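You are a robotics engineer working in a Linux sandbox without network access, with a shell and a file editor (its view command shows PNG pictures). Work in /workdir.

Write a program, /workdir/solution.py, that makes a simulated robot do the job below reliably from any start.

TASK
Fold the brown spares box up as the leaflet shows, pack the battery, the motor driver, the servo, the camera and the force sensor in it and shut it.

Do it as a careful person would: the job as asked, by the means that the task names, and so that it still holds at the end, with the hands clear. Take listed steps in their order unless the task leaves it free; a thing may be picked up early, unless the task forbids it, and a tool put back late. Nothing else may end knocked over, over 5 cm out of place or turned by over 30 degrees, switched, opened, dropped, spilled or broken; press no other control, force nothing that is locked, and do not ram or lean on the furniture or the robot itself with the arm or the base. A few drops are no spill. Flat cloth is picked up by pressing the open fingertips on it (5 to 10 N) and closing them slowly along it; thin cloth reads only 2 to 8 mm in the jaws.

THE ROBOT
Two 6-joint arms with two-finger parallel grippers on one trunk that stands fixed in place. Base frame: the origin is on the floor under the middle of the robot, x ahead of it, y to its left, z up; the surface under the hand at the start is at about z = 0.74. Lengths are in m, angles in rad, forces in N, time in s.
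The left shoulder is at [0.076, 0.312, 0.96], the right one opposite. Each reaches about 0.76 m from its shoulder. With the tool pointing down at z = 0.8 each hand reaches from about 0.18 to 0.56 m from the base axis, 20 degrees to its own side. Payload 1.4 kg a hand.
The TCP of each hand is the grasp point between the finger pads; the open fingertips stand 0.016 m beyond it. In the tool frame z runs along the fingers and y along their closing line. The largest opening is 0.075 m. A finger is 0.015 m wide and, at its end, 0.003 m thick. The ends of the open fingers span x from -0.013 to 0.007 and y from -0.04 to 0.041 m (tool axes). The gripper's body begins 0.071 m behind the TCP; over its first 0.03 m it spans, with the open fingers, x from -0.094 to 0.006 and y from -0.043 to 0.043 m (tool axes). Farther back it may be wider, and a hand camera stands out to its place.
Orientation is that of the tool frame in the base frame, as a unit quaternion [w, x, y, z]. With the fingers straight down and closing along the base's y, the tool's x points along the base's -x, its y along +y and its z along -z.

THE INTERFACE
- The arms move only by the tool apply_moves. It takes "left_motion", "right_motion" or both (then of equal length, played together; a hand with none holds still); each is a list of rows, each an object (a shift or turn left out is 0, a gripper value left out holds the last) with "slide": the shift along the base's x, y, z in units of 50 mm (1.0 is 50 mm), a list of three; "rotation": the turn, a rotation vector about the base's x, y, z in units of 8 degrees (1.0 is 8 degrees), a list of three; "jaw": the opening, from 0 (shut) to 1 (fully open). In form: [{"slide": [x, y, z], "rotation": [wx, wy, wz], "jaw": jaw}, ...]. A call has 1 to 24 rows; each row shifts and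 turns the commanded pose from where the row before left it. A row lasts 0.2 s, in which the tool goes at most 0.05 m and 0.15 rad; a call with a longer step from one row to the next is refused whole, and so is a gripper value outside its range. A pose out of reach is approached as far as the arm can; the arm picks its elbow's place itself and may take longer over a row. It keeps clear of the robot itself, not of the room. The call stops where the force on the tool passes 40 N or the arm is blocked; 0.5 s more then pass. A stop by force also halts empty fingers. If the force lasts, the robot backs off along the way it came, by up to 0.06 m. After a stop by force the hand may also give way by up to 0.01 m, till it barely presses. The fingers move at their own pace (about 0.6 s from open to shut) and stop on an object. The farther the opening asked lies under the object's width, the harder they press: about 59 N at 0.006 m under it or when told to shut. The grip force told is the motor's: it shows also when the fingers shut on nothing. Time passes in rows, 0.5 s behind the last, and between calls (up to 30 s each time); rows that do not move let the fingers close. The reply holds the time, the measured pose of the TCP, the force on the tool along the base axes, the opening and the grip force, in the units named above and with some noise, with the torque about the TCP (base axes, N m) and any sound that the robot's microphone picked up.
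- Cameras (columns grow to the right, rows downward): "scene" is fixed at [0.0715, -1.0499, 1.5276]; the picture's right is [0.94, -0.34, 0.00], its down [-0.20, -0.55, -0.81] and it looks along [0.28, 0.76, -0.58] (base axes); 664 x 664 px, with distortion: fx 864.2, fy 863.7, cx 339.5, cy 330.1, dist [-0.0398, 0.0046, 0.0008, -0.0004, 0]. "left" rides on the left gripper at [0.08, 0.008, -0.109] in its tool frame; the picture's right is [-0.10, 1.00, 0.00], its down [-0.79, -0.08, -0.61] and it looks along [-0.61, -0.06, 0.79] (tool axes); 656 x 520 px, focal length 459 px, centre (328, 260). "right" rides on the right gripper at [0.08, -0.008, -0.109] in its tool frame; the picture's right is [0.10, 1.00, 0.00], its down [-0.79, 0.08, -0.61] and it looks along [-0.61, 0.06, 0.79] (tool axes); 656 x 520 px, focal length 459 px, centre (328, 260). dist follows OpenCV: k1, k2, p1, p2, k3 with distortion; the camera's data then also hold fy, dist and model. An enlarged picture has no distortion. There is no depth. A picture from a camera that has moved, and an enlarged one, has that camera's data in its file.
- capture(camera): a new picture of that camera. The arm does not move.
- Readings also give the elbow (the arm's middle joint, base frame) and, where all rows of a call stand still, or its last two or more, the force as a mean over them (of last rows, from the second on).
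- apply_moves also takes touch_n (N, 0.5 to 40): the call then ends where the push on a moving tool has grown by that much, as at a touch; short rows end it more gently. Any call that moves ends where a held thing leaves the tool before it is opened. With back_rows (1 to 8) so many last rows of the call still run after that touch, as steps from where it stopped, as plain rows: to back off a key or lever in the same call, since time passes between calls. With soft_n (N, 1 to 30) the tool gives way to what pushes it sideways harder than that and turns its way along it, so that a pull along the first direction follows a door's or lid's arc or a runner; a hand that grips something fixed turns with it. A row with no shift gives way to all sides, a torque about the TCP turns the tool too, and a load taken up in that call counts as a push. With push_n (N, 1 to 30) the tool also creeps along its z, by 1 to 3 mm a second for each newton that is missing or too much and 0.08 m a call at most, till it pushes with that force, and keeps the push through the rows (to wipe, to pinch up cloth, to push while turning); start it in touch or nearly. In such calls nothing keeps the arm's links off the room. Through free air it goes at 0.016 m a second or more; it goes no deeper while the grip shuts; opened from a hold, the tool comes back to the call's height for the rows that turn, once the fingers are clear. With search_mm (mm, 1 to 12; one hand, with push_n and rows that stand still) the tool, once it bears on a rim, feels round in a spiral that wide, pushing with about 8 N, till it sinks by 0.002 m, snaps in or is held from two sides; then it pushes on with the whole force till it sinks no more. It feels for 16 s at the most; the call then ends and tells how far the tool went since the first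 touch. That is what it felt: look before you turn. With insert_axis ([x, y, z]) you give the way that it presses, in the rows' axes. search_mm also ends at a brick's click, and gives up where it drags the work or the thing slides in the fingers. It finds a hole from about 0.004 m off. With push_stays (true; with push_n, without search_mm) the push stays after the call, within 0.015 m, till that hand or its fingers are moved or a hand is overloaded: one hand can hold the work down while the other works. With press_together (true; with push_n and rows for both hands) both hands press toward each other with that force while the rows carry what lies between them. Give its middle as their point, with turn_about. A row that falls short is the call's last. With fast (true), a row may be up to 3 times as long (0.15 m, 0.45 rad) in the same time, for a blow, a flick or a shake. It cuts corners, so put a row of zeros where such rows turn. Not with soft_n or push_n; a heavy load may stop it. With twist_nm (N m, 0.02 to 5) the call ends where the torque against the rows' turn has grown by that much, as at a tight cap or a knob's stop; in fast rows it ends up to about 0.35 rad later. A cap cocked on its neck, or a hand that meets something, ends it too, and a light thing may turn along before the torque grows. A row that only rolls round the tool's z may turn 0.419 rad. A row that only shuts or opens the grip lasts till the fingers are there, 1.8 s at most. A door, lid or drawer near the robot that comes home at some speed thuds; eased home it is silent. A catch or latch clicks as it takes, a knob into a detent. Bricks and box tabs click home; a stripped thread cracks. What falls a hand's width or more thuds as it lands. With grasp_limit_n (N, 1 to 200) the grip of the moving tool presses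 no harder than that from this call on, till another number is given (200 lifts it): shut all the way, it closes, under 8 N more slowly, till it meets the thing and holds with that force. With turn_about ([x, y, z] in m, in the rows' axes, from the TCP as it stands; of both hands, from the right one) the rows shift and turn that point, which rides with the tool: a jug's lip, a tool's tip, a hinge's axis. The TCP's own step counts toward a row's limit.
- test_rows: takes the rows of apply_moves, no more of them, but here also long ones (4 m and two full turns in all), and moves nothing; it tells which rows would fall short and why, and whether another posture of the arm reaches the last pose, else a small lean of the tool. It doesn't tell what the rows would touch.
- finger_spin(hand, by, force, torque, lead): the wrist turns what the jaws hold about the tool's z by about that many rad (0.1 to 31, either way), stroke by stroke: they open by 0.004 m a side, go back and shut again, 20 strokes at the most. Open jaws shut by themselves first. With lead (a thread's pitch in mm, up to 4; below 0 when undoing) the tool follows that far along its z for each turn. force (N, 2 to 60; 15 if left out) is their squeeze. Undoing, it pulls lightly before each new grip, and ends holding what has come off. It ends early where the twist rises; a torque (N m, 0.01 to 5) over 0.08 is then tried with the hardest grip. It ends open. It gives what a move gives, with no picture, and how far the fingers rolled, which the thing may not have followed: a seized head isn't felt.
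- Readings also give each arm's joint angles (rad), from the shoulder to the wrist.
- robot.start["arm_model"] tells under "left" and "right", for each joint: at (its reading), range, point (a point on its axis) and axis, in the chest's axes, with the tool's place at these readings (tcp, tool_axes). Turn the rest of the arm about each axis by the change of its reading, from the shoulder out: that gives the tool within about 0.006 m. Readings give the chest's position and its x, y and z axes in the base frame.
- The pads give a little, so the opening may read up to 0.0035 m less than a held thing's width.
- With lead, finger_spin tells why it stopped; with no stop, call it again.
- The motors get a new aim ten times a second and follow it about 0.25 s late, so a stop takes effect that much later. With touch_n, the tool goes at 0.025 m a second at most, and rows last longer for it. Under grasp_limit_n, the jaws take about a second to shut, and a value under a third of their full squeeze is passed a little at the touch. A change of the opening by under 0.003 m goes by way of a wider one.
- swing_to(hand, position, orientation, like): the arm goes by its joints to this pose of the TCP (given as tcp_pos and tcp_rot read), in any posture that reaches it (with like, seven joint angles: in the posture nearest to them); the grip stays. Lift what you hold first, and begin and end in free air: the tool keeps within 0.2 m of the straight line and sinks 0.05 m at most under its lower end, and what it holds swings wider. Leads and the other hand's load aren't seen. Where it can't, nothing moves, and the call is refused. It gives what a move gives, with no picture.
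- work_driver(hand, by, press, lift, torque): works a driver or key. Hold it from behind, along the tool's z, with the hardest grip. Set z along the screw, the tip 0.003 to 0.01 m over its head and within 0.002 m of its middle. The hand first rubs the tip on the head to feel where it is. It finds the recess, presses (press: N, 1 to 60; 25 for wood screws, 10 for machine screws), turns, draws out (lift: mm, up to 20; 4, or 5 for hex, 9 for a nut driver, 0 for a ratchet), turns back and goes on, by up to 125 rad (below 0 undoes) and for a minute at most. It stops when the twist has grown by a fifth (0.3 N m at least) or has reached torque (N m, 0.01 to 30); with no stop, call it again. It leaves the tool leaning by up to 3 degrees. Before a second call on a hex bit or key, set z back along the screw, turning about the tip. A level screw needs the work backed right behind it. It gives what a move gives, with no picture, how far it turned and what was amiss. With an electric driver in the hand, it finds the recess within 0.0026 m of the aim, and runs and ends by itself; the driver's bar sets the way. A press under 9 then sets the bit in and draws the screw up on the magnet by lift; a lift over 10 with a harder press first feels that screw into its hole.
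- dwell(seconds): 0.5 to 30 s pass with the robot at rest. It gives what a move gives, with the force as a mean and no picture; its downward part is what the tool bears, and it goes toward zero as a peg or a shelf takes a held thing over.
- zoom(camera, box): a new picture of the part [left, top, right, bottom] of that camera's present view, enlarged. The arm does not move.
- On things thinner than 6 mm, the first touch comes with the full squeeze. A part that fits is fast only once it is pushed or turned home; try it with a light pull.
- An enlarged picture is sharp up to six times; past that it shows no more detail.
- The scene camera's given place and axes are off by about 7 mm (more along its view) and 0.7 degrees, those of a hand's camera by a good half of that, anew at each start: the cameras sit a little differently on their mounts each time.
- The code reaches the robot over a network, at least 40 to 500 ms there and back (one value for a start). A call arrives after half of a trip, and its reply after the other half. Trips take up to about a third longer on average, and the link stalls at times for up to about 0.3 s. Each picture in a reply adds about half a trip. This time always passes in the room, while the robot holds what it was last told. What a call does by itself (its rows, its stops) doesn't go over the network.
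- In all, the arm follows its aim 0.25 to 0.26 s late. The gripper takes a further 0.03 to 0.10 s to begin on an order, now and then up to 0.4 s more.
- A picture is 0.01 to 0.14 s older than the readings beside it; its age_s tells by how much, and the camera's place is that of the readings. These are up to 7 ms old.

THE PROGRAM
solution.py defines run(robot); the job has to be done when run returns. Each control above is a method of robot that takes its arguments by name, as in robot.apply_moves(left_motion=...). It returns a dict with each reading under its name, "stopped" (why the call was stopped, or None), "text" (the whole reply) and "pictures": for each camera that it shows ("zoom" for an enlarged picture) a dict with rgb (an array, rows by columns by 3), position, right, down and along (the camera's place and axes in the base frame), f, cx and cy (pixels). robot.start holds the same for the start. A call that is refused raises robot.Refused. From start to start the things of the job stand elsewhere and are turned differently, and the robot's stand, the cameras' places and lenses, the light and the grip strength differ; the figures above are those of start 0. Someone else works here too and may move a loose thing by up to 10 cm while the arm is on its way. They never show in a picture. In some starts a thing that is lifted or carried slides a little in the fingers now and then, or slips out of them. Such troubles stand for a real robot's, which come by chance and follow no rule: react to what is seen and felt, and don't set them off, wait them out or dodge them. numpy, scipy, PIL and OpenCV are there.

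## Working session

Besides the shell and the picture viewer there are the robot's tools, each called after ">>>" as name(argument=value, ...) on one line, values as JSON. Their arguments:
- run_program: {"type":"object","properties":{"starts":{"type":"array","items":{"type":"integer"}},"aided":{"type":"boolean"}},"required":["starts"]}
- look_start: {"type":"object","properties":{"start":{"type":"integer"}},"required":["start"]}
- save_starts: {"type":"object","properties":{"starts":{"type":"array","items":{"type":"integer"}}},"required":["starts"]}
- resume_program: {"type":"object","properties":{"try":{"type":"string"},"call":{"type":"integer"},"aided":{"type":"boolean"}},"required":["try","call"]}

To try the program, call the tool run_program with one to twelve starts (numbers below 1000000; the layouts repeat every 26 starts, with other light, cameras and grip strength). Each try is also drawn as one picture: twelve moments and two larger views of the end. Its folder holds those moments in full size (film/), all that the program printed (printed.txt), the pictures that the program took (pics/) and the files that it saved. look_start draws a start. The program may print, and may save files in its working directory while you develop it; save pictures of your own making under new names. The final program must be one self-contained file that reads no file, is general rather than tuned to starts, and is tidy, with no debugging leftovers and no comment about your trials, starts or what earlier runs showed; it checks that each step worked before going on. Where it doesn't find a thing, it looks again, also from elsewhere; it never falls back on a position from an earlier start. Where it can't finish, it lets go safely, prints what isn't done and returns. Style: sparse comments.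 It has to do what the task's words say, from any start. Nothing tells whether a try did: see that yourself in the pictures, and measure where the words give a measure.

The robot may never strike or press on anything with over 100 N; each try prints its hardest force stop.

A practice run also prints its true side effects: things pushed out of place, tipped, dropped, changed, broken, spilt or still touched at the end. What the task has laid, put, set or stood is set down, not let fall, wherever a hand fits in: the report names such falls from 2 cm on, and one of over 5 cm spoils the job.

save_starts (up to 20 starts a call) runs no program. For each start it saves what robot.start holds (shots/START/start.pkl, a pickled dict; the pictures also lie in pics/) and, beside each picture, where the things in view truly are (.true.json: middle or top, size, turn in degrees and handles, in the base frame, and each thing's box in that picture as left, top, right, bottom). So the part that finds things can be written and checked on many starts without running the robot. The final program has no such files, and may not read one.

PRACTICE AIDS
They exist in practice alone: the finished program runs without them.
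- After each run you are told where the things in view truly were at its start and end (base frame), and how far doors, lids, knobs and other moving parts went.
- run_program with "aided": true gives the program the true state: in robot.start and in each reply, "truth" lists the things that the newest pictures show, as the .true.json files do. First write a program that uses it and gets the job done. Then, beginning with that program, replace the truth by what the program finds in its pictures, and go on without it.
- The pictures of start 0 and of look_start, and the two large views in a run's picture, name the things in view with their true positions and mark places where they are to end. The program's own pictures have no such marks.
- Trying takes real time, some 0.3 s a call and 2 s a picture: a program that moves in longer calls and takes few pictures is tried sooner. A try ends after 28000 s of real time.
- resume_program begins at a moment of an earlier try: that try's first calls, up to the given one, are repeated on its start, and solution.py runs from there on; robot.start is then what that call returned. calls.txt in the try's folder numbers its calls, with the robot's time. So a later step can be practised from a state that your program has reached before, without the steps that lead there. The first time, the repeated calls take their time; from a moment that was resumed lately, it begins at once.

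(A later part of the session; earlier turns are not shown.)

>>> run_program(starts=[99,100,101,102,103,104,105,107,108,109,110,111])

```text
start 99: the program ran to its end; ended at 1251 s after 592 calls; force stops 2, the hardest at 40 N; side effects: none; picture: runs/088_start99/film.png
truly, at the start (base frame, m): brown spares box middle [0.541, -0.19, 0.741], turned 8.0 degrees; battery middle [0.35, -0.026, 0.749], turned 81.0 degrees; brown spares box inside top [0.541, -0.189, 0.743], turned 8.0 degrees; motor driver middle [0.45, 0.25, 0.749], turned 72.0 degrees; servo middle [0.413, -0.406, 0.75], turned -82.0 degrees; camera middle [0.355, -0.334, 0.75], turned -168.0 degrees; force sensor middle [0.398, 0.326, 0.749], turned 68.0 degrees; brown spares box left side middle [0.427, -0.206, 0.741], turned to 0.0 degrees (shut 90.0, open 0.0); brown spares box left back ear middle [0.412, -0.097, 0.741], turned to 0.0 degrees (shut 90.0, open 0.0); brown spares box left front ear middle [0.442, -0.318, 0.741], turned to -0.0 degrees (shut 90.0, open 0.0); brown spares box left lid wing middle [0.407, 0.012, 0.741], turned to 0.0 degrees (shut 90.0, open 0.0); brown spares box back wall middle [0.526, -0.081, 0.741], turned to -0.0 degrees (shut 90.0, open 0.0); brown spares box front wall middle [0.556, -0.3, 0.741], turned to -0.0 degrees (shut 90.0, open 0.0); brown spares box wall top middle [0.56, -0.327, 0.741], turned to -0.0 degrees (shut 90.0, open 0.0); brown spares box lid flap middle [0.498, 0.124, 0.741], turned to 0.0 degrees (shut 90.0, open 0.0); brown spares box lid middle [0.512, 0.024, 0.741], turned to 0.0 degrees (shut 90.0, open 0.0)
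truly, at the end (base frame, m): brown spares box middle [0.41, -0.006, 0.741], turned -2.0 degrees; battery middle [0.447, 0.031, 0.752], turned -2.0 degrees; brown spares box inside top [0.41, -0.004, 0.743], turned -2.0 degrees; motor driver middle [0.412, -0.026, 0.752], turned -92.0 degrees; servo middle [0.37, 0.026, 0.753], turned 179.0 degrees; camera middle [0.459, -0.034, 0.753], turned -92.0 degrees; force sensor middle [0.361, -0.03, 0.752], turned 35.0 degrees; brown spares box wall top middle [0.407, -0.089, 0.79], turned to 79.3 degrees (shut 90.0, open 0.0); brown spares box left front ear middle [0.344, -0.087, 0.766], turned to 89.6 degrees (shut 90.0, open 0.0); brown spares box left back ear middle [0.348, 0.08, 0.766], turned to 89.6 degrees (shut 90.0, open 0.0); brown spares box front wall middle [0.407, -0.093, 0.766], turned to 89.5 degrees (shut 90.0, open 0.0); brown spares box inner wall middle [0.407, -0.086, 0.767], turned to 99.7 degrees (shut 90.0, open 0.0); brown spares box lid flap middle [0.407, -0.081, 0.773], turned to 87.8 degrees (shut 90.0, open 0.0); brown spares box back wall middle [0.413, 0.082, 0.766], turned to 87.4 degrees (shut 90.0, open 0.0); brown spares box right back ear middle [0.478, 0.075, 0.766], turned to 89.6 degrees (shut 90.0, open 0.0); brown spares box left lid wing middle [0.326, 0.001, 0.773], turned to 99.2 degrees (shut 90.0, open 0.0)
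truly, parts that move: brown spares box left side turns from 90 (shut) to 0 (open) degrees: 0 at the start, 0 to 137.3 on the way, 89.1 at the end; brown spares box left back ear turns from 90 (shut) to 0 (open) degrees: 0 at the start, -5.6 to 172 on the way, 89.6 at the end; brown spares box left front ear turns from 90 (shut) to 0 (open) degrees: -0 at the start, -5.6 to 149.3 on the way, 89.6 at the end; brown spares box left lid wing turns from 90 (shut) to 0 (open) degrees: 0 at the start, 0 to 172 on the way, 99.2 at the end; brown spares box back wall turns from 90 (shut) to 0 (open) degrees: -0 at the start, -0.3 to 90.7 on the way, 87.4 at the end; brown spares box front wall turns from 90 (shut) to 0 (open) degrees: -0 at the start, -0.8 to 91.9 on the way, 89.5 at the end; brown spares box wall top turns from 90 (shut) to 0 (open) degrees: -0 at the start, -1 to 81.7 on the way, 79.3 at the end; brown spares box lid flap turns from 90 (shut) to 0 (open) degrees: 0 at the start, -0.1 to 121.9 on the way, 87.8 at the end
The box is folded, packed and shut.

start 100: the program ran to its end; ended at 1155 s after 481 calls; force stops 0; side effects: none; picture: runs/088_start100/film.png
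truly, at the start (base frame, m): brown spares box middle [0.506, -0.008, 0.741], turned 58.0 degrees; battery middle [0.632, 0.359, 0.749], turned -11.0 degrees; brown spares box inside top [0.504, -0.007, 0.743], turned 58.0 degrees; motor driver middle [0.424, 0.322, 0.749], turned 109.0 degrees; servo middle [0.445, -0.287, 0.75], turned -2.0 degrees; camera middle [0.334, -0.313, 0.75], turned 9.0 degrees; force sensor middle [0.545, 0.472, 0.749], turned 0.0 degrees; brown spares box left back ear middle [0.351, -0.047, 0.741], turned to 0.0 degrees (shut 90.0, open 0.0); brown spares box left lid wing middle [0.264, 0.02, 0.741], turned to 0.0 degrees (shut 90.0, open 0.0); brown spares box left side middle [0.444, -0.106, 0.741], turned to 0.0 degrees (shut 90.0, open 0.0); brown spares box lid middle [0.323, 0.108, 0.741], turned to -0.0 degrees (shut 90.0, open 0.0); brown spares box back wall middle [0.412, 0.051, 0.741], turned to -0.0 degrees (shut 90.0, open 0.0); brown spares box lid flap middle [0.238, 0.162, 0.741], turned to -0.0 degrees (shut 90.0, open 0.0); brown spares box left front ear middle [0.539, -0.166, 0.741], turned to -0.0 degrees (shut 90.0, open 0.0); brown spares box right lid wing middle [0.377, 0.198, 0.741], turned to 0.0 degrees (shut 90.0, open 0.0); brown spares box right back ear middle [0.475, 0.148, 0.741], turned to 0.0 degrees (shut 90.0, open 0.0)
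truly, at the end (base frame, m): brown spares box middle [0.38, -0.012, 0.741], turned 0.0 degrees; battery middle [0.413, 0.022, 0.752], turned -1.0 degrees; brown spares box inside top [0.38, -0.011, 0.743], turned 0.0 degrees; motor driver middle [0.382, -0.033, 0.752], turned 89.0 degrees; servo middle [0.339, 0.025, 0.753], turned 0.0 degrees; camera middle [0.436, -0.04, 0.753], turned 90.0 degrees; force sensor middle [0.335, -0.039, 0.752], turned -1.0 degrees; brown spares box wall top middle [0.379, -0.096, 0.79], turned to 75.0 degrees (shut 90.0, open 0.0); brown spares box left back ear middle [0.315, 0.071, 0.766], turned to 89.5 degrees (shut 90.0, open 0.0); brown spares box left front ear middle [0.317, -0.095, 0.766], turned to 89.6 degrees (shut 90.0, open 0.0); brown spares box back wall middle [0.38, 0.075, 0.766], turned to 87.4 degrees (shut 90.0, open 0.0); brown spares box front wall middle [0.379, -0.099, 0.766], turned to 89.6 degrees (shut 90.0, open 0.0); brown spares box inner wall middle [0.379, -0.092, 0.768], turned to 103.9 degrees (shut 90.0, open 0.0); brown spares box lid flap middle [0.379, -0.088, 0.772], turned to 87.7 degrees (shut 90.0, open 0.0); brown spares box right back ear middle [0.445, 0.071, 0.766], turned to 89.5 degrees (shut 90.0, open 0.0); brown spares box lid middle [0.38, -0.005, 0.791], turned to 91.9 degrees (shut 90.0, open 0.0)
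truly, parts that move: brown spares box left back ear turns from 90 (shut) to 0 (open) degrees: 0 at the start, -5.8 to 172 on the way, 89.5 at the end; brown spares box left lid wing turns from 90 (shut) to 0 (open) degrees: 0 at the start, 0 to 171.4 on the way, 98.9 at the end; brown spares box left side turns from 90 (shut) to 0 (open) degrees: 0 at the start, 0 to 137.3 on the way, 89.1 at the end; brown spares box lid turns from 90 (shut) to 0 (open) degrees: -0 at the start, -0.6 to 91.9 on the way, 91.9 at the end; brown spares box back wall turns from 90 (shut) to 0 (open) degrees: -0 at the start, -0.3 to 90.5 on the way, 87.4 at the end; brown spares box lid flap turns from 90 (shut) to 0 (open) degrees: -0 at the start, -0 to 126.6 on the way, 87.7 at the end; brown spares box left front ear turns from 90 (shut) to 0 (open) degrees: -0 at the start, -5.8 to 146.6 on the way, 89.6 at the end; brown spares box right lid wing turns from 90 (shut) to 0 (open) degrees: 0 at the start, 0 to 172 on the way, 97 at the end
The box is folded, packed and shut.

start 101: the program ran to its end; ended at 1041 s after 462 calls; force stops 0; side effects: none; picture: runs/088_start101/film.png
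truly, at the start (base frame, m): brown spares box middle [0.489, -0.053, 0.741], turned -5.0 degrees; battery middle [0.705, 0.239, 0.749], turned -147.0 degrees; brown spares box inside top [0.489, -0.051, 0.743], turned -5.0 degrees; motor driver middle [0.336, 0.229, 0.749], turned -151.0 degrees; servo middle [0.316, -0.078, 0.75], turned 102.0 degrees; camera middle [0.381, -0.28, 0.75], turned 143.0 degrees; force sensor middle [0.421, 0.333, 0.749], turned -55.0 degrees; brown spares box left front ear middle [0.364, -0.155, 0.741], turned to -0.0 degrees (shut 90.0, open 0.0); brown spares box left side middle [0.374, -0.043, 0.741], turned to 0.0 degrees (shut 90.0, open 0.0); brown spares box front wall middle [0.479, -0.163, 0.741], turned to -0.0 degrees (shut 90.0, open 0.0); brown spares box left back ear middle [0.384, 0.067, 0.741], turned to 0.0 degrees (shut 90.0, open 0.0); brown spares box wall top middle [0.477, -0.19, 0.741], turned to -0.0 degrees (shut 90.0, open 0.0); brown spares box left lid wing middle [0.403, 0.175, 0.741], turned to 0.0 degrees (shut 90.0, open 0.0); brown spares box inner wall middle [0.475, -0.217, 0.741], turned to 0.0 degrees (shut 90.0, open 0.0); brown spares box back wall middle [0.499, 0.058, 0.741], turned to -0.0 degrees (shut 90.0, open 0.0); brown spares box lid middle [0.508, 0.163, 0.741], turned to 0.0 degrees (shut 90.0, open 0.0)
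truly, at the end (base frame, m): brown spares box middle [0.378, -0.017, 0.741], turned 4.0 degrees; battery middle [0.41, 0.02, 0.752], turned -174.0 degrees; brown spares box inside top [0.378, -0.016, 0.743], turned 4.0 degrees; motor driver middle [0.382, -0.036, 0.752], turned 93.0 degrees; servo middle [0.336, 0.014, 0.753], turned -175.0 degrees; camera middle [0.432, -0.041, 0.753], turned -177.0 degrees; force sensor middle [0.331, -0.047, 0.752], turned -6.0 degrees; brown spares box wall top middle [0.383, -0.101, 0.79], turned to 78.3 degrees (shut 90.0, open 0.0); brown spares box left front ear middle [0.321, -0.105, 0.766], turned to 89.6 degrees (shut 90.0, open 0.0); brown spares box front wall middle [0.384, -0.104, 0.766], turned to 89.5 degrees (shut 90.0, open 0.0); brown spares box inner wall middle [0.383, -0.097, 0.767], turned to 100.7 degrees (shut 90.0, open 0.0); brown spares box lid flap middle [0.383, -0.093, 0.772], turned to 87.6 degrees (shut 90.0, open 0.0); brown spares box left back ear middle [0.308, 0.062, 0.766], turned to 89.6 degrees (shut 90.0, open 0.0); brown spares box back wall middle [0.373, 0.07, 0.766], turned to 87.4 degrees (shut 90.0, open 0.0); brown spares box right back ear middle [0.438, 0.07, 0.766], turned to 89.6 degrees (shut 90.0, open 0.0); brown spares box left side middle [0.287, -0.023, 0.766], turned to 89.1 degrees (shut 90.0, open 0.0)
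truly, parts that move: brown spares box left front ear turns from 90 (shut) to 0 (open) degrees: -0 at the start, -6.1 to 148.7 on the way, 89.6 at the end; brown spares box left side turns from 90 (shut) to 0 (open) degrees: 0 at the start, -0.2 to 137.5 on the way, 89.1 at the end; brown spares box front wall turns from 90 (shut) to 0 (open) degrees: -0 at the start, -0.2 to 91.7 on the way, 89.5 at the end; brown spares box left back ear turns from 90 (shut) to 0 (open) degrees: 0 at the start, -6.1 to 172 on the way, 89.6 at the end; brown spares box wall top turns from 90 (shut) to 0 (open) degrees: -0 at the start, -0.6 to 82.2 on the way, 78.3 at the end; brown spares box left lid wing turns from 90 (shut) to 0 (open) degrees: 0 at the start, 0 to 172 on the way, 99 at the end; brown spares box inner wall turns from 90 (shut) to 0 (open) degrees: 0 at the start, -0.2 to 122.4 on the way, 100.7 at the end; brown spares box back wall turns from 90 (shut) to 0 (open) degrees: -0 at the start, -0.3 to 90.6 on the way, 87.4 at the end
The box is folded, packed and shut.

start 102: the program ran to its end; ended at 1156 s after 505 calls; force stops 2, the hardest at 40 N; side effects: none; picture: runs/088_start102/film.png
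truly, at the start (base frame, m): brown spares box middle [0.393, -0.015, 0.741], turned 30.0 degrees; battery middle [0.25, 0.351, 0.749], turned -24.0 degrees; brown spares box inside top [0.392, -0.014, 0.743], turned 30.0 degrees; motor driver middle [0.333, 0.411, 0.749], turned 12.0 degrees; servo middle [0.354, -0.263, 0.75], turned 141.0 degrees; camera middle [0.231, -0.284, 0.75], turned 178.0 degrees; force sensor middle [0.554, 0.15, 0.749], turned -1.0 degrees; brown spares box left side middle [0.293, -0.074, 0.741], turned to 0.0 degrees (shut 90.0, open 0.0); brown spares box lid middle [0.284, 0.171, 0.741], turned to 0.0 degrees (shut 90.0, open 0.0); brown spares box left back ear middle [0.237, 0.022, 0.741], turned to 0.0 degrees (shut 90.0, open 0.0); brown spares box left front ear middle [0.35, -0.171, 0.741], turned to -0.0 degrees (shut 90.0, open 0.0); brown spares box back wall middle [0.337, 0.08, 0.741], turned to -0.0 degrees (shut 90.0, open 0.0); brown spares box right lid wing middle [0.373, 0.227, 0.741], turned to 0.0 degrees (shut 90.0, open 0.0); brown spares box lid flap middle [0.233, 0.259, 0.741], turned to 0.0 degrees (shut 90.0, open 0.0); brown spares box left lid wing middle [0.191, 0.121, 0.741], turned to 0.0 degrees (shut 90.0, open 0.0); brown spares box right back ear middle [0.437, 0.138, 0.741], turned to 0.0 degrees (shut 90.0, open 0.0)
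truly, at the end (base frame, m): brown spares box middle [0.388, -0.019, 0.741], turned 0.0 degrees; battery middle [0.426, 0.018, 0.752], turned -179.0 degrees; brown spares box inside top [0.388, -0.017, 0.743], turned 0.0 degrees; motor driver middle [0.393, -0.041, 0.752], turned -90.0 degrees; servo middle [0.349, 0.014, 0.753], turned -179.0 degrees; camera middle [0.442, -0.044, 0.753], turned -89.0 degrees; force sensor middle [0.338, -0.045, 0.752], turned 151.0 degrees; brown spares box wall top middle [0.388, -0.102, 0.79], turned to 75.9 degrees (shut 90.0, open 0.0); brown spares box left front ear middle [0.326, -0.102, 0.766], turned to 89.6 degrees (shut 90.0, open 0.0); brown spares box front wall middle [0.388, -0.106, 0.766], turned to 89.6 degrees (shut 90.0, open 0.0); brown spares box lid flap middle [0.388, -0.094, 0.773], turned to 87.9 degrees (shut 90.0, open 0.0); brown spares box inner wall middle [0.388, -0.099, 0.768], turned to 103.0 degrees (shut 90.0, open 0.0); brown spares box left back ear middle [0.323, 0.064, 0.766], turned to 89.5 degrees (shut 90.0, open 0.0); brown spares box back wall middle [0.388, 0.069, 0.766], turned to 87.4 degrees (shut 90.0, open 0.0); brown spares box right back ear middle [0.453, 0.065, 0.766], turned to 89.6 degrees (shut 90.0, open 0.0); brown spares box lid middle [0.388, -0.012, 0.791], turned to 91.6 degrees (shut 90.0, open 0.0)
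truly, parts that move: brown spares box left side turns from 90 (shut) to 0 (open) degrees: 0 at the start, 0 to 136.8 on the way, 89.1 at the end; brown spares box lid turns from 90 (shut) to 0 (open) degrees: 0 at the start, -0.6 to 91.6 on the way, 91.6 at the end; brown spares box left back ear turns from 90 (shut) to 0 (open) degrees: 0 at the start, -4.6 to 172 on the way, 89.5 at the end; brown spares box left front ear turns from 90 (shut) to 0 (open) degrees: -0 at the start, -4.7 to 148.3 on the way, 89.6 at the end; brown spares box back wall turns from 90 (shut) to 0 (open) degrees: -0 at the start, -0.2 to 90.6 on the way, 87.4 at the end; brown spares box right lid wing turns from 90 (shut) to 0 (open) degrees: 0 at the start, 0 to 172 on the way, 99.5 at the end; brown spares box lid flap turns from 90 (shut) to 0 (open) degrees: 0 at the start, 0 to 122.1 on the way, 87.9 at the end; brown spares box left lid wing turns from 90 (shut) to 0 (open) degrees: 0 at the start, 0 to 172 on the way, 99.2 at the end
The box is folded, packed and shut.

start 103: the program ran to its end; ended at 994 s after 431 calls; force stops 0; side effects: none; picture: runs/088_start103/film.png
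truly, at the start (base frame, m): brown spares box middle [0.341, 0.059, 0.741], turned -9.0 degrees; battery middle [0.561, 0.433, 0.749], turned 108.0 degrees; brown spares box inside top [0.342, 0.061, 0.743], turned -9.0 degrees; motor driver middle [0.212, 0.29, 0.749], turned -32.0 degrees; servo middle [0.337, -0.214, 0.75], turned -174.0 degrees; camera middle [0.491, -0.178, 0.75], turned 112.0 degrees; force sensor middle [0.383, 0.548, 0.749], turned 106.0 degrees; brown spares box lid flap middle [0.39, 0.373, 0.741], turned to 0.0 degrees (shut 90.0, open 0.0); brown spares box left lid wing middle [0.27, 0.292, 0.741], turned to 0.0 degrees (shut 90.0, open 0.0); brown spares box lid middle [0.374, 0.273, 0.741], turned to 0.0 degrees (shut 90.0, open 0.0); brown spares box front wall middle [0.325, -0.05, 0.741], turned to -0.0 degrees (shut 90.0, open 0.0); brown spares box left front ear middle [0.21, -0.034, 0.741], turned to -0.0 degrees (shut 90.0, open 0.0); brown spares box wall top middle [0.32, -0.077, 0.741], turned to -0.0 degrees (shut 90.0, open 0.0); brown spares box inner wall middle [0.316, -0.104, 0.741], turned to 0.0 degrees (shut 90.0, open 0.0); brown spares box left side middle [0.227, 0.077, 0.741], turned to 0.0 degrees (shut 90.0, open 0.0); brown spares box right lid wing middle [0.479, 0.26, 0.741], turned to 0.0 degrees (shut 90.0, open 0.0)
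truly, at the end (base frame, m): brown spares box middle [0.387, -0.002, 0.741], turned 0.0 degrees; battery middle [0.42, 0.034, 0.752], turned 0.0 degrees; brown spares box inside top [0.387, 0.0, 0.743], turned 0.0 degrees; motor driver middle [0.389, -0.025, 0.752], turned 90.0 degrees; servo middle [0.345, 0.035, 0.753], turned 180.0 degrees; camera middle [0.437, -0.027, 0.753], turned 90.0 degrees; force sensor middle [0.337, -0.024, 0.752], turned 107.0 degrees; brown spares box left back ear middle [0.323, 0.082, 0.766], turned to 89.5 degrees (shut 90.0, open 0.0); brown spares box back wall middle [0.388, 0.086, 0.766], turned to 87.3 degrees (shut 90.0, open 0.0); brown spares box wall top middle [0.386, -0.085, 0.79], turned to 77.8 degrees (shut 90.0, open 0.0); brown spares box left front ear middle [0.324, -0.085, 0.766], turned to 89.6 degrees (shut 90.0, open 0.0); brown spares box front wall middle [0.386, -0.089, 0.766], turned to 89.5 degrees (shut 90.0, open 0.0); brown spares box right back ear middle [0.453, 0.081, 0.766], turned to 89.5 degrees (shut 90.0, open 0.0); brown spares box lid flap middle [0.386, -0.077, 0.773], turned to 87.8 degrees (shut 90.0, open 0.0); brown spares box inner wall middle [0.386, -0.082, 0.767], turned to 101.2 degrees (shut 90.0, open 0.0); brown spares box lid middle [0.387, 0.005, 0.791], turned to 91.7 degrees (shut 90.0, open 0.0)
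truly, parts that move: brown spares box lid flap turns from 90 (shut) to 0 (open) degrees: 0 at the start, 0 to 123.9 on the way, 87.8 at the end; brown spares box left lid wing turns from 90 (shut) to 0 (open) degrees: 0 at the start, 0 to 172 on the way, 99.3 at the end; brown spares box lid turns from 90 (shut) to 0 (open) degrees: 0 at the start, -0.5 to 91.7 on the way, 91.7 at the end; brown spares box front wall turns from 90 (shut) to 0 (open) degrees: -0 at the start, -0.7 to 91.7 on the way, 89.5 at the end; brown spares box left front ear turns from 90 (shut) to 0 (open) degrees: -0 at the start, -1 to 148.2 on the way, 89.6 at the end; brown spares box wall top turns from 90 (shut) to 0 (open) degrees: -0 at the start, -1.2 to 80.9 on the way, 77.8 at the end; brown spares box inner wall turns from 90 (shut) to 0 (open) degrees: 0 at the start, -0.1 to 122.4 on the way, 101.2 at the end; brown spares box left side turns from 90 (shut) to 0 (open) degrees: 0 at the start, 0 to 134.6 on the way, 89.1 at the end
The box is folded, packed and shut.

start 104: the program ran to its end; ended at 1003 s after 449 calls; force stops 1, the hardest at 40 N; side effects: none; picture: runs/088_start104/film.png
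truly, at the start (base frame, m): brown spares box middle [0.412, -0.065, 0.741], turned 19.0 degrees; battery middle [0.443, 0.382, 0.749], turned -148.0 degrees; brown spares box inside top [0.411, -0.064, 0.743], turned 19.0 degrees; motor driver middle [0.536, 0.402, 0.749], turned 115.0 degrees; servo middle [0.472, -0.353, 0.75], turned 67.0 degrees; camera middle [0.286, -0.376, 0.75], turned 87.0 degrees; force sensor middle [0.426, 0.291, 0.749], turned -47.0 degrees; brown spares box left side middle [0.302, -0.102, 0.741], turned to 0.0 degrees (shut 90.0, open 0.0); brown spares box left front ear middle [0.338, -0.209, 0.741], turned to -0.0 degrees (shut 90.0, open 0.0); brown spares box left back ear middle [0.267, 0.002, 0.741], turned to 0.0 degrees (shut 90.0, open 0.0); brown spares box front wall middle [0.447, -0.17, 0.741], turned to -0.0 degrees (shut 90.0, open 0.0); brown spares box back wall middle [0.376, 0.04, 0.741], turned to -0.0 degrees (shut 90.0, open 0.0); brown spares box lid middle [0.343, 0.14, 0.741], turned to 0.0 degrees (shut 90.0, open 0.0); brown spares box wall top middle [0.456, -0.196, 0.741], turned to -0.0 degrees (shut 90.0, open 0.0); brown spares box left lid wing middle [0.242, 0.109, 0.741], turned to 0.0 degrees (shut 90.0, open 0.0); brown spares box lid flap middle [0.31, 0.235, 0.741], turned to 0.0 degrees (shut 90.0, open 0.0)
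truly, at the end (base frame, m): brown spares box middle [0.37, -0.016, 0.741], turned 0.0 degrees; battery middle [0.4, 0.021, 0.752], turned -180.0 degrees; brown spares box inside top [0.37, -0.014, 0.743], turned 0.0 degrees; motor driver middle [0.369, -0.037, 0.752], turned -91.0 degrees; servo middle [0.33, 0.019, 0.753], turned 1.0 degrees; camera middle [0.419, -0.046, 0.753], turned 90.0 degrees; force sensor middle [0.324, -0.043, 0.752], turned -47.0 degrees; brown spares box wall top middle [0.37, -0.1, 0.79], turned to 78.3 degrees (shut 90.0, open 0.0); brown spares box left front ear middle [0.307, -0.099, 0.766], turned to 89.6 degrees (shut 90.0, open 0.0); brown spares box front wall middle [0.37, -0.103, 0.766], turned to 89.5 degrees (shut 90.0, open 0.0); brown spares box inner wall middle [0.37, -0.096, 0.767], turned to 100.7 degrees (shut 90.0, open 0.0); brown spares box lid flap middle [0.37, -0.091, 0.772], turned to 87.7 degrees (shut 90.0, open 0.0); brown spares box left back ear middle [0.306, 0.068, 0.766], turned to 89.6 degrees (shut 90.0, open 0.0); brown spares box back wall middle [0.37, 0.072, 0.766], turned to 87.4 degrees (shut 90.0, open 0.0); brown spares box right back ear middle [0.435, 0.067, 0.766], turned to 89.6 degrees (shut 90.0, open 0.0); brown spares box left lid wing middle [0.286, -0.012, 0.772], turned to 99.2 degrees (shut 90.0, open 0.0)
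truly, parts that move: brown spares box left side turns from 90 (shut) to 0 (open) degrees: 0 at the start, 0 to 138.7 on the way, 89.1 at the end; brown spares box left front ear turns from 90 (shut) to 0 (open) degrees: -0 at the start, -8.6 to 147.8 on the way, 89.6 at the end; brown spares box left back ear turns from 90 (shut) to 0 (open) degrees: 0 at the start, -8.6 to 172 on the way, 89.6 at the end; brown spares box front wall turns from 90 (shut) to 0 (open) degrees: -0 at the start, -0.2 to 91.1 on the way, 89.5 at the end; brown spares box back wall turns from 90 (shut) to 0 (open) degrees: -0 at the start, -0.6 to 90.6 on the way, 87.4 at the end; brown spares box lid turns from 90 (shut) to 0 (open) degrees: 0 at the start, -0.4 to 91.8 on the way, 91.8 at the end; brown spares box wall top turns from 90 (shut) to 0 (open) degrees: -0 at the start, -1.1 to 80.5 on the way, 78.3 at the end; brown spares box left lid wing turns from 90 (shut) to 0 (open) degrees: 0 at the start, 0 to 172 on the way, 99.2 at the end
The box is folded, packed and shut.

start 105: the program ran to its end; ended at 1148 s after 477 calls; force stops 0; side effects: none; picture: runs/088_start105/film.png
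truly, at the start (base frame, m): brown spares box middle [0.545, 0.104, 0.741], turned 17.0 degrees; battery middle [0.515, 0.478, 0.749], turned -34.0 degrees; brown spares box inside top [0.545, 0.106, 0.743], turned 17.0 degrees; motor driver middle [0.658, 0.487, 0.749], turned -159.0 degrees; servo middle [0.411, -0.229, 0.75], turned -115.0 degrees; camera middle [0.488, -0.173, 0.75], turned -130.0 degrees; force sensor middle [0.635, 0.397, 0.749], turned 128.0 degrees; brown spares box left front ear middle [0.468, -0.038, 0.741], turned to -0.0 degrees (shut 90.0, open 0.0); brown spares box left side middle [0.435, 0.07, 0.741], turned to 0.0 degrees (shut 90.0, open 0.0); brown spares box left back ear middle [0.402, 0.175, 0.741], turned to 0.0 degrees (shut 90.0, open 0.0); brown spares box front wall middle [0.578, -0.002, 0.741], turned to -0.0 degrees (shut 90.0, open 0.0); brown spares box lid flap middle [0.451, 0.407, 0.741], turned to 0.0 degrees (shut 90.0, open 0.0); brown spares box wall top middle [0.586, -0.028, 0.741], turned to -0.0 degrees (shut 90.0, open 0.0); brown spares box inner wall middle [0.594, -0.054, 0.741], turned to 0.0 degrees (shut 90.0, open 0.0); brown spares box left lid wing middle [0.379, 0.282, 0.741], turned to 0.0 degrees (shut 90.0, open 0.0); brown spares box back wall middle [0.512, 0.21, 0.741], turned to -0.0 degrees (shut 90.0, open 0.0)
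truly, at the end (base frame, m): brown spares box middle [0.42, -0.001, 0.741], turned -2.0 degrees; battery middle [0.45, 0.035, 0.752], turned -1.0 degrees; brown spares box inside top [0.421, 0.001, 0.743], turned -2.0 degrees; motor driver middle [0.427, -0.031, 0.752], turned 178.0 degrees; servo middle [0.381, 0.035, 0.753], turned 177.0 degrees; camera middle [0.479, -0.027, 0.753], turned -86.0 degrees; force sensor middle [0.375, -0.027, 0.752], turned 127.0 degrees; brown spares box left back ear middle [0.358, 0.085, 0.766], turned to 89.3 degrees (shut 90.0, open 0.0); brown spares box left front ear middle [0.355, -0.082, 0.766], turned to 89.6 degrees (shut 90.0, open 0.0); brown spares box wall top middle [0.418, -0.084, 0.79], turned to 76.2 degrees (shut 90.0, open 0.0); brown spares box front wall middle [0.418, -0.087, 0.766], turned to 89.6 degrees (shut 90.0, open 0.0); brown spares box back wall middle [0.423, 0.087, 0.766], turned to 87.1 degrees (shut 90.0, open 0.0); brown spares box lid flap middle [0.418, -0.076, 0.782], turned to 89.7 degrees (shut 90.0, open 0.0); brown spares box inner wall middle [0.418, -0.08, 0.767], turned to 102.7 degrees (shut 90.0, open 0.0); brown spares box right back ear middle [0.488, 0.081, 0.766], turned to 89.3 degrees (shut 90.0, open 0.0); brown spares box left lid wing middle [0.336, 0.005, 0.777], turned to 97.8 degrees (shut 90.0, open 0.0)
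truly, parts that move: brown spares box left front ear turns from 90 (shut) to 0 (open) degrees: -0 at the start, -13.4 to 145.7 on the way, 89.6 at the end; brown spares box left side turns from 90 (shut) to 0 (open) degrees: 0 at the start, 0 to 141 on the way, 88.8 at the end; brown spares box left back ear turns from 90 (shut) to 0 (open) degrees: 0 at the start, -13.4 to 172 on the way, 89.3 at the end; brown spares box front wall turns from 90 (shut) to 0 (open) degrees: -0 at the start, -0.7 to 91.1 on the way, 89.6 at the end; brown spares box lid flap turns from 90 (shut) to 0 (open) degrees: 0 at the start, 0 to 121.1 on the way, 89.7 at the end; brown spares box wall top turns from 90 (shut) to 0 (open) degrees: -0 at the start, -1.3 to 80.4 on the way, 76.2 at the end; brown spares box inner wall turns from 90 (shut) to 0 (open) degrees: 0 at the start, -0.1 to 120.6 on the way, 102.7 at the end; brown spares box left lid wing turns from 90 (shut) to 0 (open) degrees: 0 at the start, 0 to 169.4 on the way, 97.8 at the end
The box is folded, packed and shut.

start 107: the program ran to its end; ended at 1039 s after 470 calls; force stops 0; side effects: none; picture: runs/088_start107/film.png
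truly, at the start (base frame, m): brown spares box middle [0.538, -0.122, 0.741], turned 37.0 degrees; battery middle [0.425, 0.28, 0.749], turned 21.0 degrees; brown spares box inside top [0.537, -0.12, 0.743], turned 37.0 degrees; motor driver middle [0.615, 0.308, 0.749], turned 154.0 degrees; servo middle [0.366, -0.368, 0.75], turned -116.0 degrees; camera middle [0.355, -0.26, 0.75], turned -77.0 degrees; force sensor middle [0.669, 0.179, 0.749], turned 52.0 degrees; brown spares box left back ear middle [0.38, -0.104, 0.741], turned to 0.0 degrees (shut 90.0, open 0.0); brown spares box left side middle [0.446, -0.192, 0.741], turned to 0.0 degrees (shut 90.0, open 0.0); brown spares box left front ear middle [0.514, -0.281, 0.741], turned to -0.0 degrees (shut 90.0, open 0.0); brown spares box left lid wing middle [0.321, -0.011, 0.741], turned to 0.0 degrees (shut 90.0, open 0.0); brown spares box back wall middle [0.471, -0.033, 0.741], turned to -0.0 degrees (shut 90.0, open 0.0); brown spares box lid middle [0.408, 0.051, 0.741], turned to 0.0 degrees (shut 90.0, open 0.0); brown spares box front wall middle [0.605, -0.21, 0.741], turned to -0.0 degrees (shut 90.0, open 0.0); brown spares box wall top middle [0.622, -0.232, 0.741], turned to -0.0 degrees (shut 90.0, open 0.0); brown spares box inner wall middle [0.638, -0.253, 0.741], turned to 0.0 degrees (shut 90.0, open 0.0)
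truly, at the end (base frame, m): brown spares box middle [0.385, -0.017, 0.741], turned -3.0 degrees; battery middle [0.421, 0.016, 0.752], turned -2.0 degrees; brown spares box inside top [0.385, -0.015, 0.743], turned -3.0 degrees; motor driver middle [0.387, -0.05, 0.752], turned 87.0 degrees; servo middle [0.341, 0.023, 0.753], turned -3.0 degrees; camera middle [0.433, -0.046, 0.753], turned -93.0 degrees; force sensor middle [0.338, -0.041, 0.752], turned 79.0 degrees; brown spares box wall top middle [0.38, -0.101, 0.79], turned to 79.3 degrees (shut 90.0, open 0.0); brown spares box left front ear middle [0.318, -0.097, 0.766], turned to 89.6 degrees (shut 90.0, open 0.0); brown spares box front wall middle [0.38, -0.104, 0.766], turned to 89.5 degrees (shut 90.0, open 0.0); brown spares box inner wall middle [0.38, -0.097, 0.767], turned to 99.7 degrees (shut 90.0, open 0.0); brown spares box lid flap middle [0.381, -0.092, 0.772], turned to 87.7 degrees (shut 90.0, open 0.0); brown spares box left back ear middle [0.325, 0.07, 0.766], turned to 89.8 degrees (shut 90.0, open 0.0); brown spares box back wall middle [0.39, 0.07, 0.766], turned to 87.5 degrees (shut 90.0, open 0.0); brown spares box right back ear middle [0.454, 0.063, 0.766], turned to 89.7 degrees (shut 90.0, open 0.0); brown spares box lid middle [0.385, -0.01, 0.79], turned to 91.8 degrees (shut 90.0, open 0.0)
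truly, parts that move: brown spares box left back ear turns from 90 (shut) to 0 (open) degrees: 0 at the start, -6.8 to 172 on the way, 89.8 at the end; brown spares box left side turns from 90 (shut) to 0 (open) degrees: 0 at the start, 0 to 137.8 on the way, 89.1 at the end; brown spares box left front ear turns from 90 (shut) to 0 (open) degrees: -0 at the start, -6.8 to 148.1 on the way, 89.6 at the end; brown spares box left lid wing turns from 90 (shut) to 0 (open) degrees: 0 at the start, 0 to 172 on the way, 99.3 at the end; brown spares box back wall turns from 90 (shut) to 0 (open) degrees: -0 at the start, -0.3 to 90.6 on the way, 87.5 at the end; brown spares box lid turns from 90 (shut) to 0 (open) degrees: 0 at the start, -0.4 to 91.8 on the way, 91.8 at the end; brown spares box front wall turns from 90 (shut) to 0 (open) degrees: -0 at the start, -0.1 to 92.8 on the way, 89.5 at the end; brown spares box wall top turns from 90 (shut) to 0 (open) degrees: -0 at the start, -1.3 to 81.8 on the way, 79.3 at the end
The box is folded, packed and shut.

start 108: the program ran to its end; ended at 973 s after 401 calls; force stops 1, the hardest at 40 N; side effects: none; picture: runs/088_start108/film.png
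truly, at the start (base frame, m): brown spares box middle [0.374, -0.024, 0.741], turned 1.0 degrees; battery middle [0.25, 0.385, 0.749], turned -69.0 degrees; brown spares box inside top [0.374, -0.022, 0.743], turned 1.0 degrees; motor driver middle [0.376, 0.497, 0.749], turned 169.0 degrees; servo middle [0.215, -0.185, 0.75], turned 145.0 degrees; camera middle [0.387, -0.269, 0.75], turned -10.0 degrees; force sensor middle [0.597, 0.242, 0.749], turned -163.0 degrees; brown spares box left side middle [0.258, -0.026, 0.741], turned to 0.0 degrees (shut 90.0, open 0.0); brown spares box left lid wing middle [0.263, 0.193, 0.741], turned to 0.0 degrees (shut 90.0, open 0.0); brown spares box lid flap middle [0.366, 0.294, 0.741], turned to 0.0 degrees (shut 90.0, open 0.0); brown spares box lid middle [0.368, 0.193, 0.741], turned to 0.0 degrees (shut 90.0, open 0.0); brown spares box left front ear middle [0.261, -0.139, 0.741], turned to -0.0 degrees (shut 90.0, open 0.0); brown spares box left back ear middle [0.256, 0.084, 0.741], turned to 0.0 degrees (shut 90.0, open 0.0); brown spares box front wall middle [0.377, -0.134, 0.741], turned to -0.0 degrees (shut 90.0, open 0.0); brown spares box back wall middle [0.371, 0.087, 0.741], turned to -0.0 degrees (shut 90.0, open 0.0); brown spares box wall top middle [0.377, -0.162, 0.741], turned to -0.0 degrees (shut 90.0, open 0.0)
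truly, at the end (base frame, m): brown spares box middle [0.387, -0.012, 0.741], turned -2.0 degrees; battery middle [0.42, 0.022, 0.752], turned -2.0 degrees; brown spares box inside top [0.387, -0.011, 0.743], turned -2.0 degrees; motor driver middle [0.386, -0.035, 0.752], turned 88.0 degrees; servo middle [0.346, 0.024, 0.753], turned -179.0 degrees; camera middle [0.437, -0.038, 0.753], turned -3.0 degrees; force sensor middle [0.331, -0.038, 0.752], turned -46.0 degrees; brown spares box wall top middle [0.385, -0.096, 0.79], turned to 76.8 degrees (shut 90.0, open 0.0); brown spares box left front ear middle [0.322, -0.094, 0.766], turned to 89.6 degrees (shut 90.0, open 0.0); brown spares box left back ear middle [0.325, 0.073, 0.766], turned to 89.5 degrees (shut 90.0, open 0.0); brown spares box front wall middle [0.384, -0.099, 0.766], turned to 89.6 degrees (shut 90.0, open 0.0); brown spares box lid flap middle [0.385, -0.087, 0.773], turned to 87.9 degrees (shut 90.0, open 0.0); brown spares box inner wall middle [0.385, -0.092, 0.767], turned to 102.1 degrees (shut 90.0, open 0.0); brown spares box back wall middle [0.39, 0.075, 0.766], turned to 87.3 degrees (shut 90.0, open 0.0); brown spares box right back ear middle [0.455, 0.069, 0.766], turned to 89.5 degrees (shut 90.0, open 0.0); brown spares box lid middle [0.387, -0.005, 0.791], turned to 91.5 degrees (shut 90.0, open 0.0)
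truly, parts that move: brown spares box left side turns from 90 (shut) to 0 (open) degrees: 0 at the start, 0 to 134.6 on the way, 89 at the end; brown spares box left lid wing turns from 90 (shut) to 0 (open) degrees: 0 at the start, 0 to 172 on the way, 99.5 at the end; brown spares box lid flap turns from 90 (shut) to 0 (open) degrees: 0 at the start, 0 to 121.7 on the way, 87.9 at the end; brown spares box lid turns from 90 (shut) to 0 (open) degrees: 0 at the start, -0.3 to 91.5 on the way, 91.5 at the end; brown spares box left front ear turns from 90 (shut) to 0 (open) degrees: -0 at the start, -0.9 to 146 on the way, 89.6 at the end; brown spares box left back ear turns from 90 (shut) to 0 (open) degrees: 0 at the start, -0.9 to 172 on the way, 89.5 at the end; brown spares box front wall turns from 90 (shut) to 0 (open) degrees: -0 at the start, -0.2 to 91.8 on the way, 89.6 at the end; brown spares box back wall turns from 90 (shut) to 0 (open) degrees: -0 at the start, -0.7 to 90.5 on the way, 87.3 at the end
The box is folded, packed and shut.

start 109: the program ran to its end; ended at 1310 s after 523 calls; force stops 6, the hardest at 40 N; side effects: none; picture: runs/088_start109/film.png
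truly, at the start (base frame, m): brown spares box middle [0.417, 0.04, 0.741], turned -167.0 degrees; battery middle [0.638, 0.213, 0.749], turned -47.0 degrees; brown spares box inside top [0.417, 0.038, 0.743], turned -167.0 degrees; motor driver middle [0.53, 0.43, 0.749], turned 95.0 degrees; servo middle [0.284, -0.336, 0.75], turned 121.0 degrees; camera middle [0.278, -0.207, 0.75], turned 38.0 degrees; force sensor middle [0.37, 0.374, 0.749], turned -64.0 degrees; brown spares box right back ear middle [0.328, -0.093, 0.741], turned to 0.0 degrees (shut 90.0, open 0.0); brown spares box right lid wing middle [0.362, -0.197, 0.741], turned to 0.0 degrees (shut 90.0, open 0.0); brown spares box right side middle [0.304, 0.014, 0.741], turned to 0.0 degrees (shut 90.0, open 0.0); brown spares box inner wall middle [0.38, 0.201, 0.741], turned to 0.0 degrees (shut 90.0, open 0.0); brown spares box back wall middle [0.441, -0.068, 0.741], turned to -0.0 degrees (shut 90.0, open 0.0); brown spares box wall top middle [0.386, 0.175, 0.741], turned to -0.0 degrees (shut 90.0, open 0.0); brown spares box front wall middle [0.392, 0.148, 0.741], turned to -0.0 degrees (shut 90.0, open 0.0); brown spares box right front ear middle [0.279, 0.124, 0.741], turned to -0.0 degrees (shut 90.0, open 0.0); brown spares box lid middle [0.465, -0.171, 0.741], turned to 0.0 degrees (shut 90.0, open 0.0)
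truly, at the end (base frame, m): brown spares box middle [0.364, 0.07, 0.741], turned -176.0 degrees; brown spares box wall top middle [0.358, 0.153, 0.79], turned to 79.6 degrees (shut 90.0, open 0.0); brown spares box front wall middle [0.358, 0.156, 0.766], turned to 89.5 degrees (shut 90.0, open 0.0); brown spares box inner wall middle [0.358, 0.149, 0.767], turned to 99.4 degrees (shut 90.0, open 0.0); brown spares box lid flap middle [0.359, 0.145, 0.772], turned to 87.7 degrees (shut 90.0, open 0.0); brown spares box lid middle [0.365, 0.063, 0.791], turned to 91.8 degrees (shut 90.0, open 0.0); brown spares box right lid wing middle [0.281, 0.06, 0.772], turned to 99.9 degrees (shut 90.0, open 0.0); brown spares box right side middle [0.273, 0.063, 0.766], turned to 89.1 degrees (shut 90.0, open 0.0); brown spares box left side middle [0.456, 0.077, 0.766], turned to 89.1 degrees (shut 90.0, open 0.0); brown spares box right back ear middle [0.306, -0.018, 0.766], turned to 89.6 degrees (shut 90.0, open 0.0); brown spares box back wall middle [0.371, -0.018, 0.766], turned to 87.4 degrees (shut 90.0, open 0.0)
truly, parts that move: brown spares box right back ear turns from 90 (shut) to 0 (open) degrees: 0 at the start, -18.7 to 172 on the way, 89.6 at the end; brown spares box right lid wing turns from 90 (shut) to 0 (open) degrees: 0 at the start, 0 to 172 on the way, 99.9 at the end; brown spares box right side turns from 90 (shut) to 0 (open) degrees: 0 at the start, 0 to 142.9 on the way, 89.1 at the end; brown spares box inner wall turns from 90 (shut) to 0 (open) degrees: 0 at the start, -0.2 to 120.4 on the way, 99.4 at the end; brown spares box back wall turns from 90 (shut) to 0 (open) degrees: -0 at the start, -0.3 to 90.6 on the way, 87.4 at the end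; brown spares box wall top turns from 90 (shut) to 0 (open) degrees: -0 at the start, -1.4 to 81.4 on the way, 79.6 at the end; brown spares box front wall turns from 90 (shut) to 0 (open) degrees: -0 at the start, -0.8 to 91.1 on the way, 89.5 at the end; brown spares box right front ear turns from 90 (shut) to 0 (open) degrees: -0 at the start, -18.7 to 147.3 on the way, 89.6 at the end
The box is folded, packed and shut.

start 110: the program ran to its end; ended at 1207 s after 457 calls; force stops 1, the hardest at 40 N; side effects: none; picture: runs/088_start110/film.png
truly, at the start (base frame, m): brown spares box middle [0.493, -0.056, 0.741], turned 5.0 degrees; battery middle [0.562, 0.362, 0.749], turned 32.0 degrees; brown spares box inside top [0.493, -0.054, 0.743], turned 5.0 degrees; motor driver middle [0.703, 0.38, 0.749], turned 8.0 degrees; servo middle [0.323, -0.168, 0.75], turned 46.0 degrees; camera middle [0.313, -0.285, 0.75], turned -97.0 degrees; force sensor middle [0.356, 0.337, 0.749], turned 55.0 degrees; brown spares box lid flap middle [0.466, 0.261, 0.741], turned to 0.0 degrees (shut 90.0, open 0.0); brown spares box left lid wing middle [0.369, 0.154, 0.741], turned to 0.0 degrees (shut 90.0, open 0.0); brown spares box lid middle [0.475, 0.16, 0.741], turned to 0.0 degrees (shut 90.0, open 0.0); brown spares box left side middle [0.378, -0.065, 0.741], turned to 0.0 degrees (shut 90.0, open 0.0); brown spares box left back ear middle [0.369, 0.045, 0.741], turned to 0.0 degrees (shut 90.0, open 0.0); brown spares box right lid wing middle [0.58, 0.172, 0.741], turned to 0.0 degrees (shut 90.0, open 0.0); brown spares box left front ear middle [0.387, -0.177, 0.741], turned to -0.0 degrees (shut 90.0, open 0.0); brown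 spares box back wall middle [0.484, 0.055, 0.741], turned to -0.0 degrees (shut 90.0, open 0.0); brown spares box front wall middle [0.502, -0.166, 0.741], turned to -0.0 degrees (shut 90.0, open 0.0)
truly, at the end (base frame, m): brown spares box middle [0.385, -0.019, 0.741], turned -1.0 degrees; battery middle [0.425, 0.017, 0.752], turned -1.0 degrees; brown spares box inside top [0.385, -0.017, 0.743], turned -1.0 degrees; motor driver middle [0.395, -0.045, 0.752], turned -1.0 degrees; servo middle [0.344, 0.019, 0.753], turned 0.0 degrees; camera middle [0.439, -0.044, 0.753], turned -91.0 degrees; force sensor middle [0.336, -0.045, 0.752], turned 27.0 degrees; brown spares box wall top middle [0.384, -0.103, 0.79], turned to 79.9 degrees (shut 90.0, open 0.0); brown spares box left front ear middle [0.322, -0.102, 0.766], turned to 89.6 degrees (shut 90.0, open 0.0); brown spares box front wall middle [0.384, -0.106, 0.766], turned to 89.5 degrees (shut 90.0, open 0.0); brown spares box inner wall middle [0.384, -0.099, 0.767], turned to 99.1 degrees (shut 90.0, open 0.0); brown spares box lid flap middle [0.384, -0.094, 0.772], turned to 87.7 degrees (shut 90.0, open 0.0); brown spares box left back ear middle [0.322, 0.065, 0.766], turned to 89.6 degrees (shut 90.0, open 0.0); brown spares box back wall middle [0.387, 0.069, 0.766], turned to 87.4 degrees (shut 90.0, open 0.0); brown spares box right back ear middle [0.452, 0.063, 0.766], turned to 89.6 degrees (shut 90.0, open 0.0); brown spares box left lid wing middle [0.302, -0.014, 0.772], turned to 99.7 degrees (shut 90.0, open 0.0)
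truly, parts that move: brown spares box lid flap turns from 90 (shut) to 0 (open) degrees: 0 at the start, 0 to 120.7 on the way, 87.7 at the end; brown spares box left lid wing turns from 90 (shut) to 0 (open) degrees: 0 at the start, 0 to 171.2 on the way, 99.7 at the end; brown spares box lid turns from 90 (shut) to 0 (open) degrees: 0 at the start, -0.4 to 91.8 on the way, 91.8 at the end; brown spares box left side turns from 90 (shut) to 0 (open) degrees: 0 at the start, 0 to 137.2 on the way, 89.1 at the end; brown spares box left back ear turns from 90 (shut) to 0 (open) degrees: 0 at the start, -5.5 to 172 on the way, 89.6 at the end; brown spares box right lid wing turns from 90 (shut) to 0 (open) degrees: 0 at the start, 0 to 172 on the way, 100.3 at the end; brown spares box left front ear turns from 90 (shut) to 0 (open) degrees: -0 at the start, -5.5 to 146 on the way, 89.6 at the end; brown spares box back wall turns from 90 (shut) to 0 (open) degrees: -0 at the start, -0.5 to 90.6 on the way, 87.4 at the end
The box is folded, packed and shut.

start 111: the program ran to its end; ended at 1261 s after 467 calls; force stops 0; side effects: none; picture: runs/088_start111/film.png
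truly, at the start (base frame, m): brown spares box middle [0.429, -0.003, 0.741], turned 4.0 degrees; battery middle [0.605, 0.455, 0.749], turned 95.0 degrees; brown spares box inside top [0.428, -0.002, 0.743], turned 4.0 degrees; motor driver middle [0.535, 0.351, 0.749], turned -92.0 degrees; servo middle [0.293, -0.196, 0.75], turned -96.0 degrees; camera middle [0.519, -0.25, 0.75], turned -110.0 degrees; force sensor middle [0.337, 0.433, 0.749], turned -4.0 degrees; brown spares box left side middle [0.313, -0.011, 0.741], turned to 0.0 degrees (shut 90.0, open 0.0); brown spares box left front ear middle [0.321, -0.123, 0.741], turned to -0.0 degrees (shut 90.0, open 0.0); brown spares box front wall middle [0.436, -0.114, 0.741], turned to -0.0 degrees (shut 90.0, open 0.0); brown spares box wall top middle [0.437, -0.141, 0.741], turned to -0.0 degrees (shut 90.0, open 0.0); brown spares box inner wall middle [0.439, -0.168, 0.741], turned to 0.0 degrees (shut 90.0, open 0.0); brown spares box left back ear middle [0.306, 0.099, 0.741], turned to 0.0 degrees (shut 90.0, open 0.0); brown spares box back wall middle [0.421, 0.107, 0.741], turned to -0.0 degrees (shut 90.0, open 0.0); brown spares box right side middle [0.544, 0.004, 0.741], turned to 0.0 degrees (shut 90.0, open 0.0); brown spares box right front ear middle [0.551, -0.108, 0.741], turned to -0.0 degrees (shut 90.0, open 0.0)
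truly, at the end (base frame, m): brown spares box middle [0.376, -0.037, 0.741], turned -2.0 degrees; battery middle [0.412, -0.002, 0.752], turned -1.0 degrees; brown spares box inside top [0.376, -0.035, 0.743], turned -2.0 degrees; motor driver middle [0.378, -0.063, 0.752], turned -91.0 degrees; servo middle [0.332, 0.001, 0.753], turned -1.0 degrees; camera middle [0.428, -0.065, 0.753], turned -91.0 degrees; force sensor middle [0.327, -0.062, 0.752], turned -4.0 degrees; brown spares box wall top middle [0.374, -0.12, 0.79], turned to 75.5 degrees (shut 90.0, open 0.0); brown spares box left front ear middle [0.311, -0.118, 0.766], turned to 89.6 degrees (shut 90.0, open 0.0); brown spares box front wall middle [0.374, -0.124, 0.766], turned to 89.6 degrees (shut 90.0, open 0.0); brown spares box inner wall middle [0.374, -0.117, 0.768], turned to 103.4 degrees (shut 90.0, open 0.0); brown spares box lid flap middle [0.374, -0.112, 0.771], turned to 87.3 degrees (shut 90.0, open 0.0); brown spares box left back ear middle [0.314, 0.048, 0.766], turned to 89.6 degrees (shut 90.0, open 0.0); brown spares box back wall middle [0.379, 0.051, 0.766], turned to 87.4 degrees (shut 90.0, open 0.0); brown spares box left side middle [0.285, -0.034, 0.766], turned to 89.2 degrees (shut 90.0, open 0.0); brown spares box lid middle [0.377, -0.03, 0.79], turned to 92.3 degrees (shut 90.0, open 0.0)
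truly, parts that move: brown spares box left side turns from 90 (shut) to 0 (open) degrees: 0 at the start, 0 to 135.4 on the way, 89.2 at the end; brown spares box left front ear turns from 90 (shut) to 0 (open) degrees: -0 at the start, -2.1 to 144.3 on the way, 89.6 at the end; brown spares box front wall turns from 90 (shut) to 0 (open) degrees: -0 at the start, -0.4 to 98.4 on the way, 89.6 at the end; brown spares box wall top turns from 90 (shut) to 0 (open) degrees: -0 at the start, -0.8 to 80.3 on the way, 75.5 at the end; brown spares box inner wall turns from 90 (shut) to 0 (open) degrees: 0 at the start, -0.1 to 120.9 on the way, 103.4 at the end; brown spares box left back ear turns from 90 (shut) to 0 (open) degrees: 0 at the start, -2.1 to 172 on the way, 89.6 at the end; brown spares box back wall turns from 90 (shut) to 0 (open) degrees: -0 at the start, -0.4 to 90.6 on the way, 87.4 at the end; brown spares box right side turns from 90 (shut) to 0 (open) degrees: 0 at the start, 0 to 144.3 on the way, 88.5 at the end
The box is folded, packed and shut.
```

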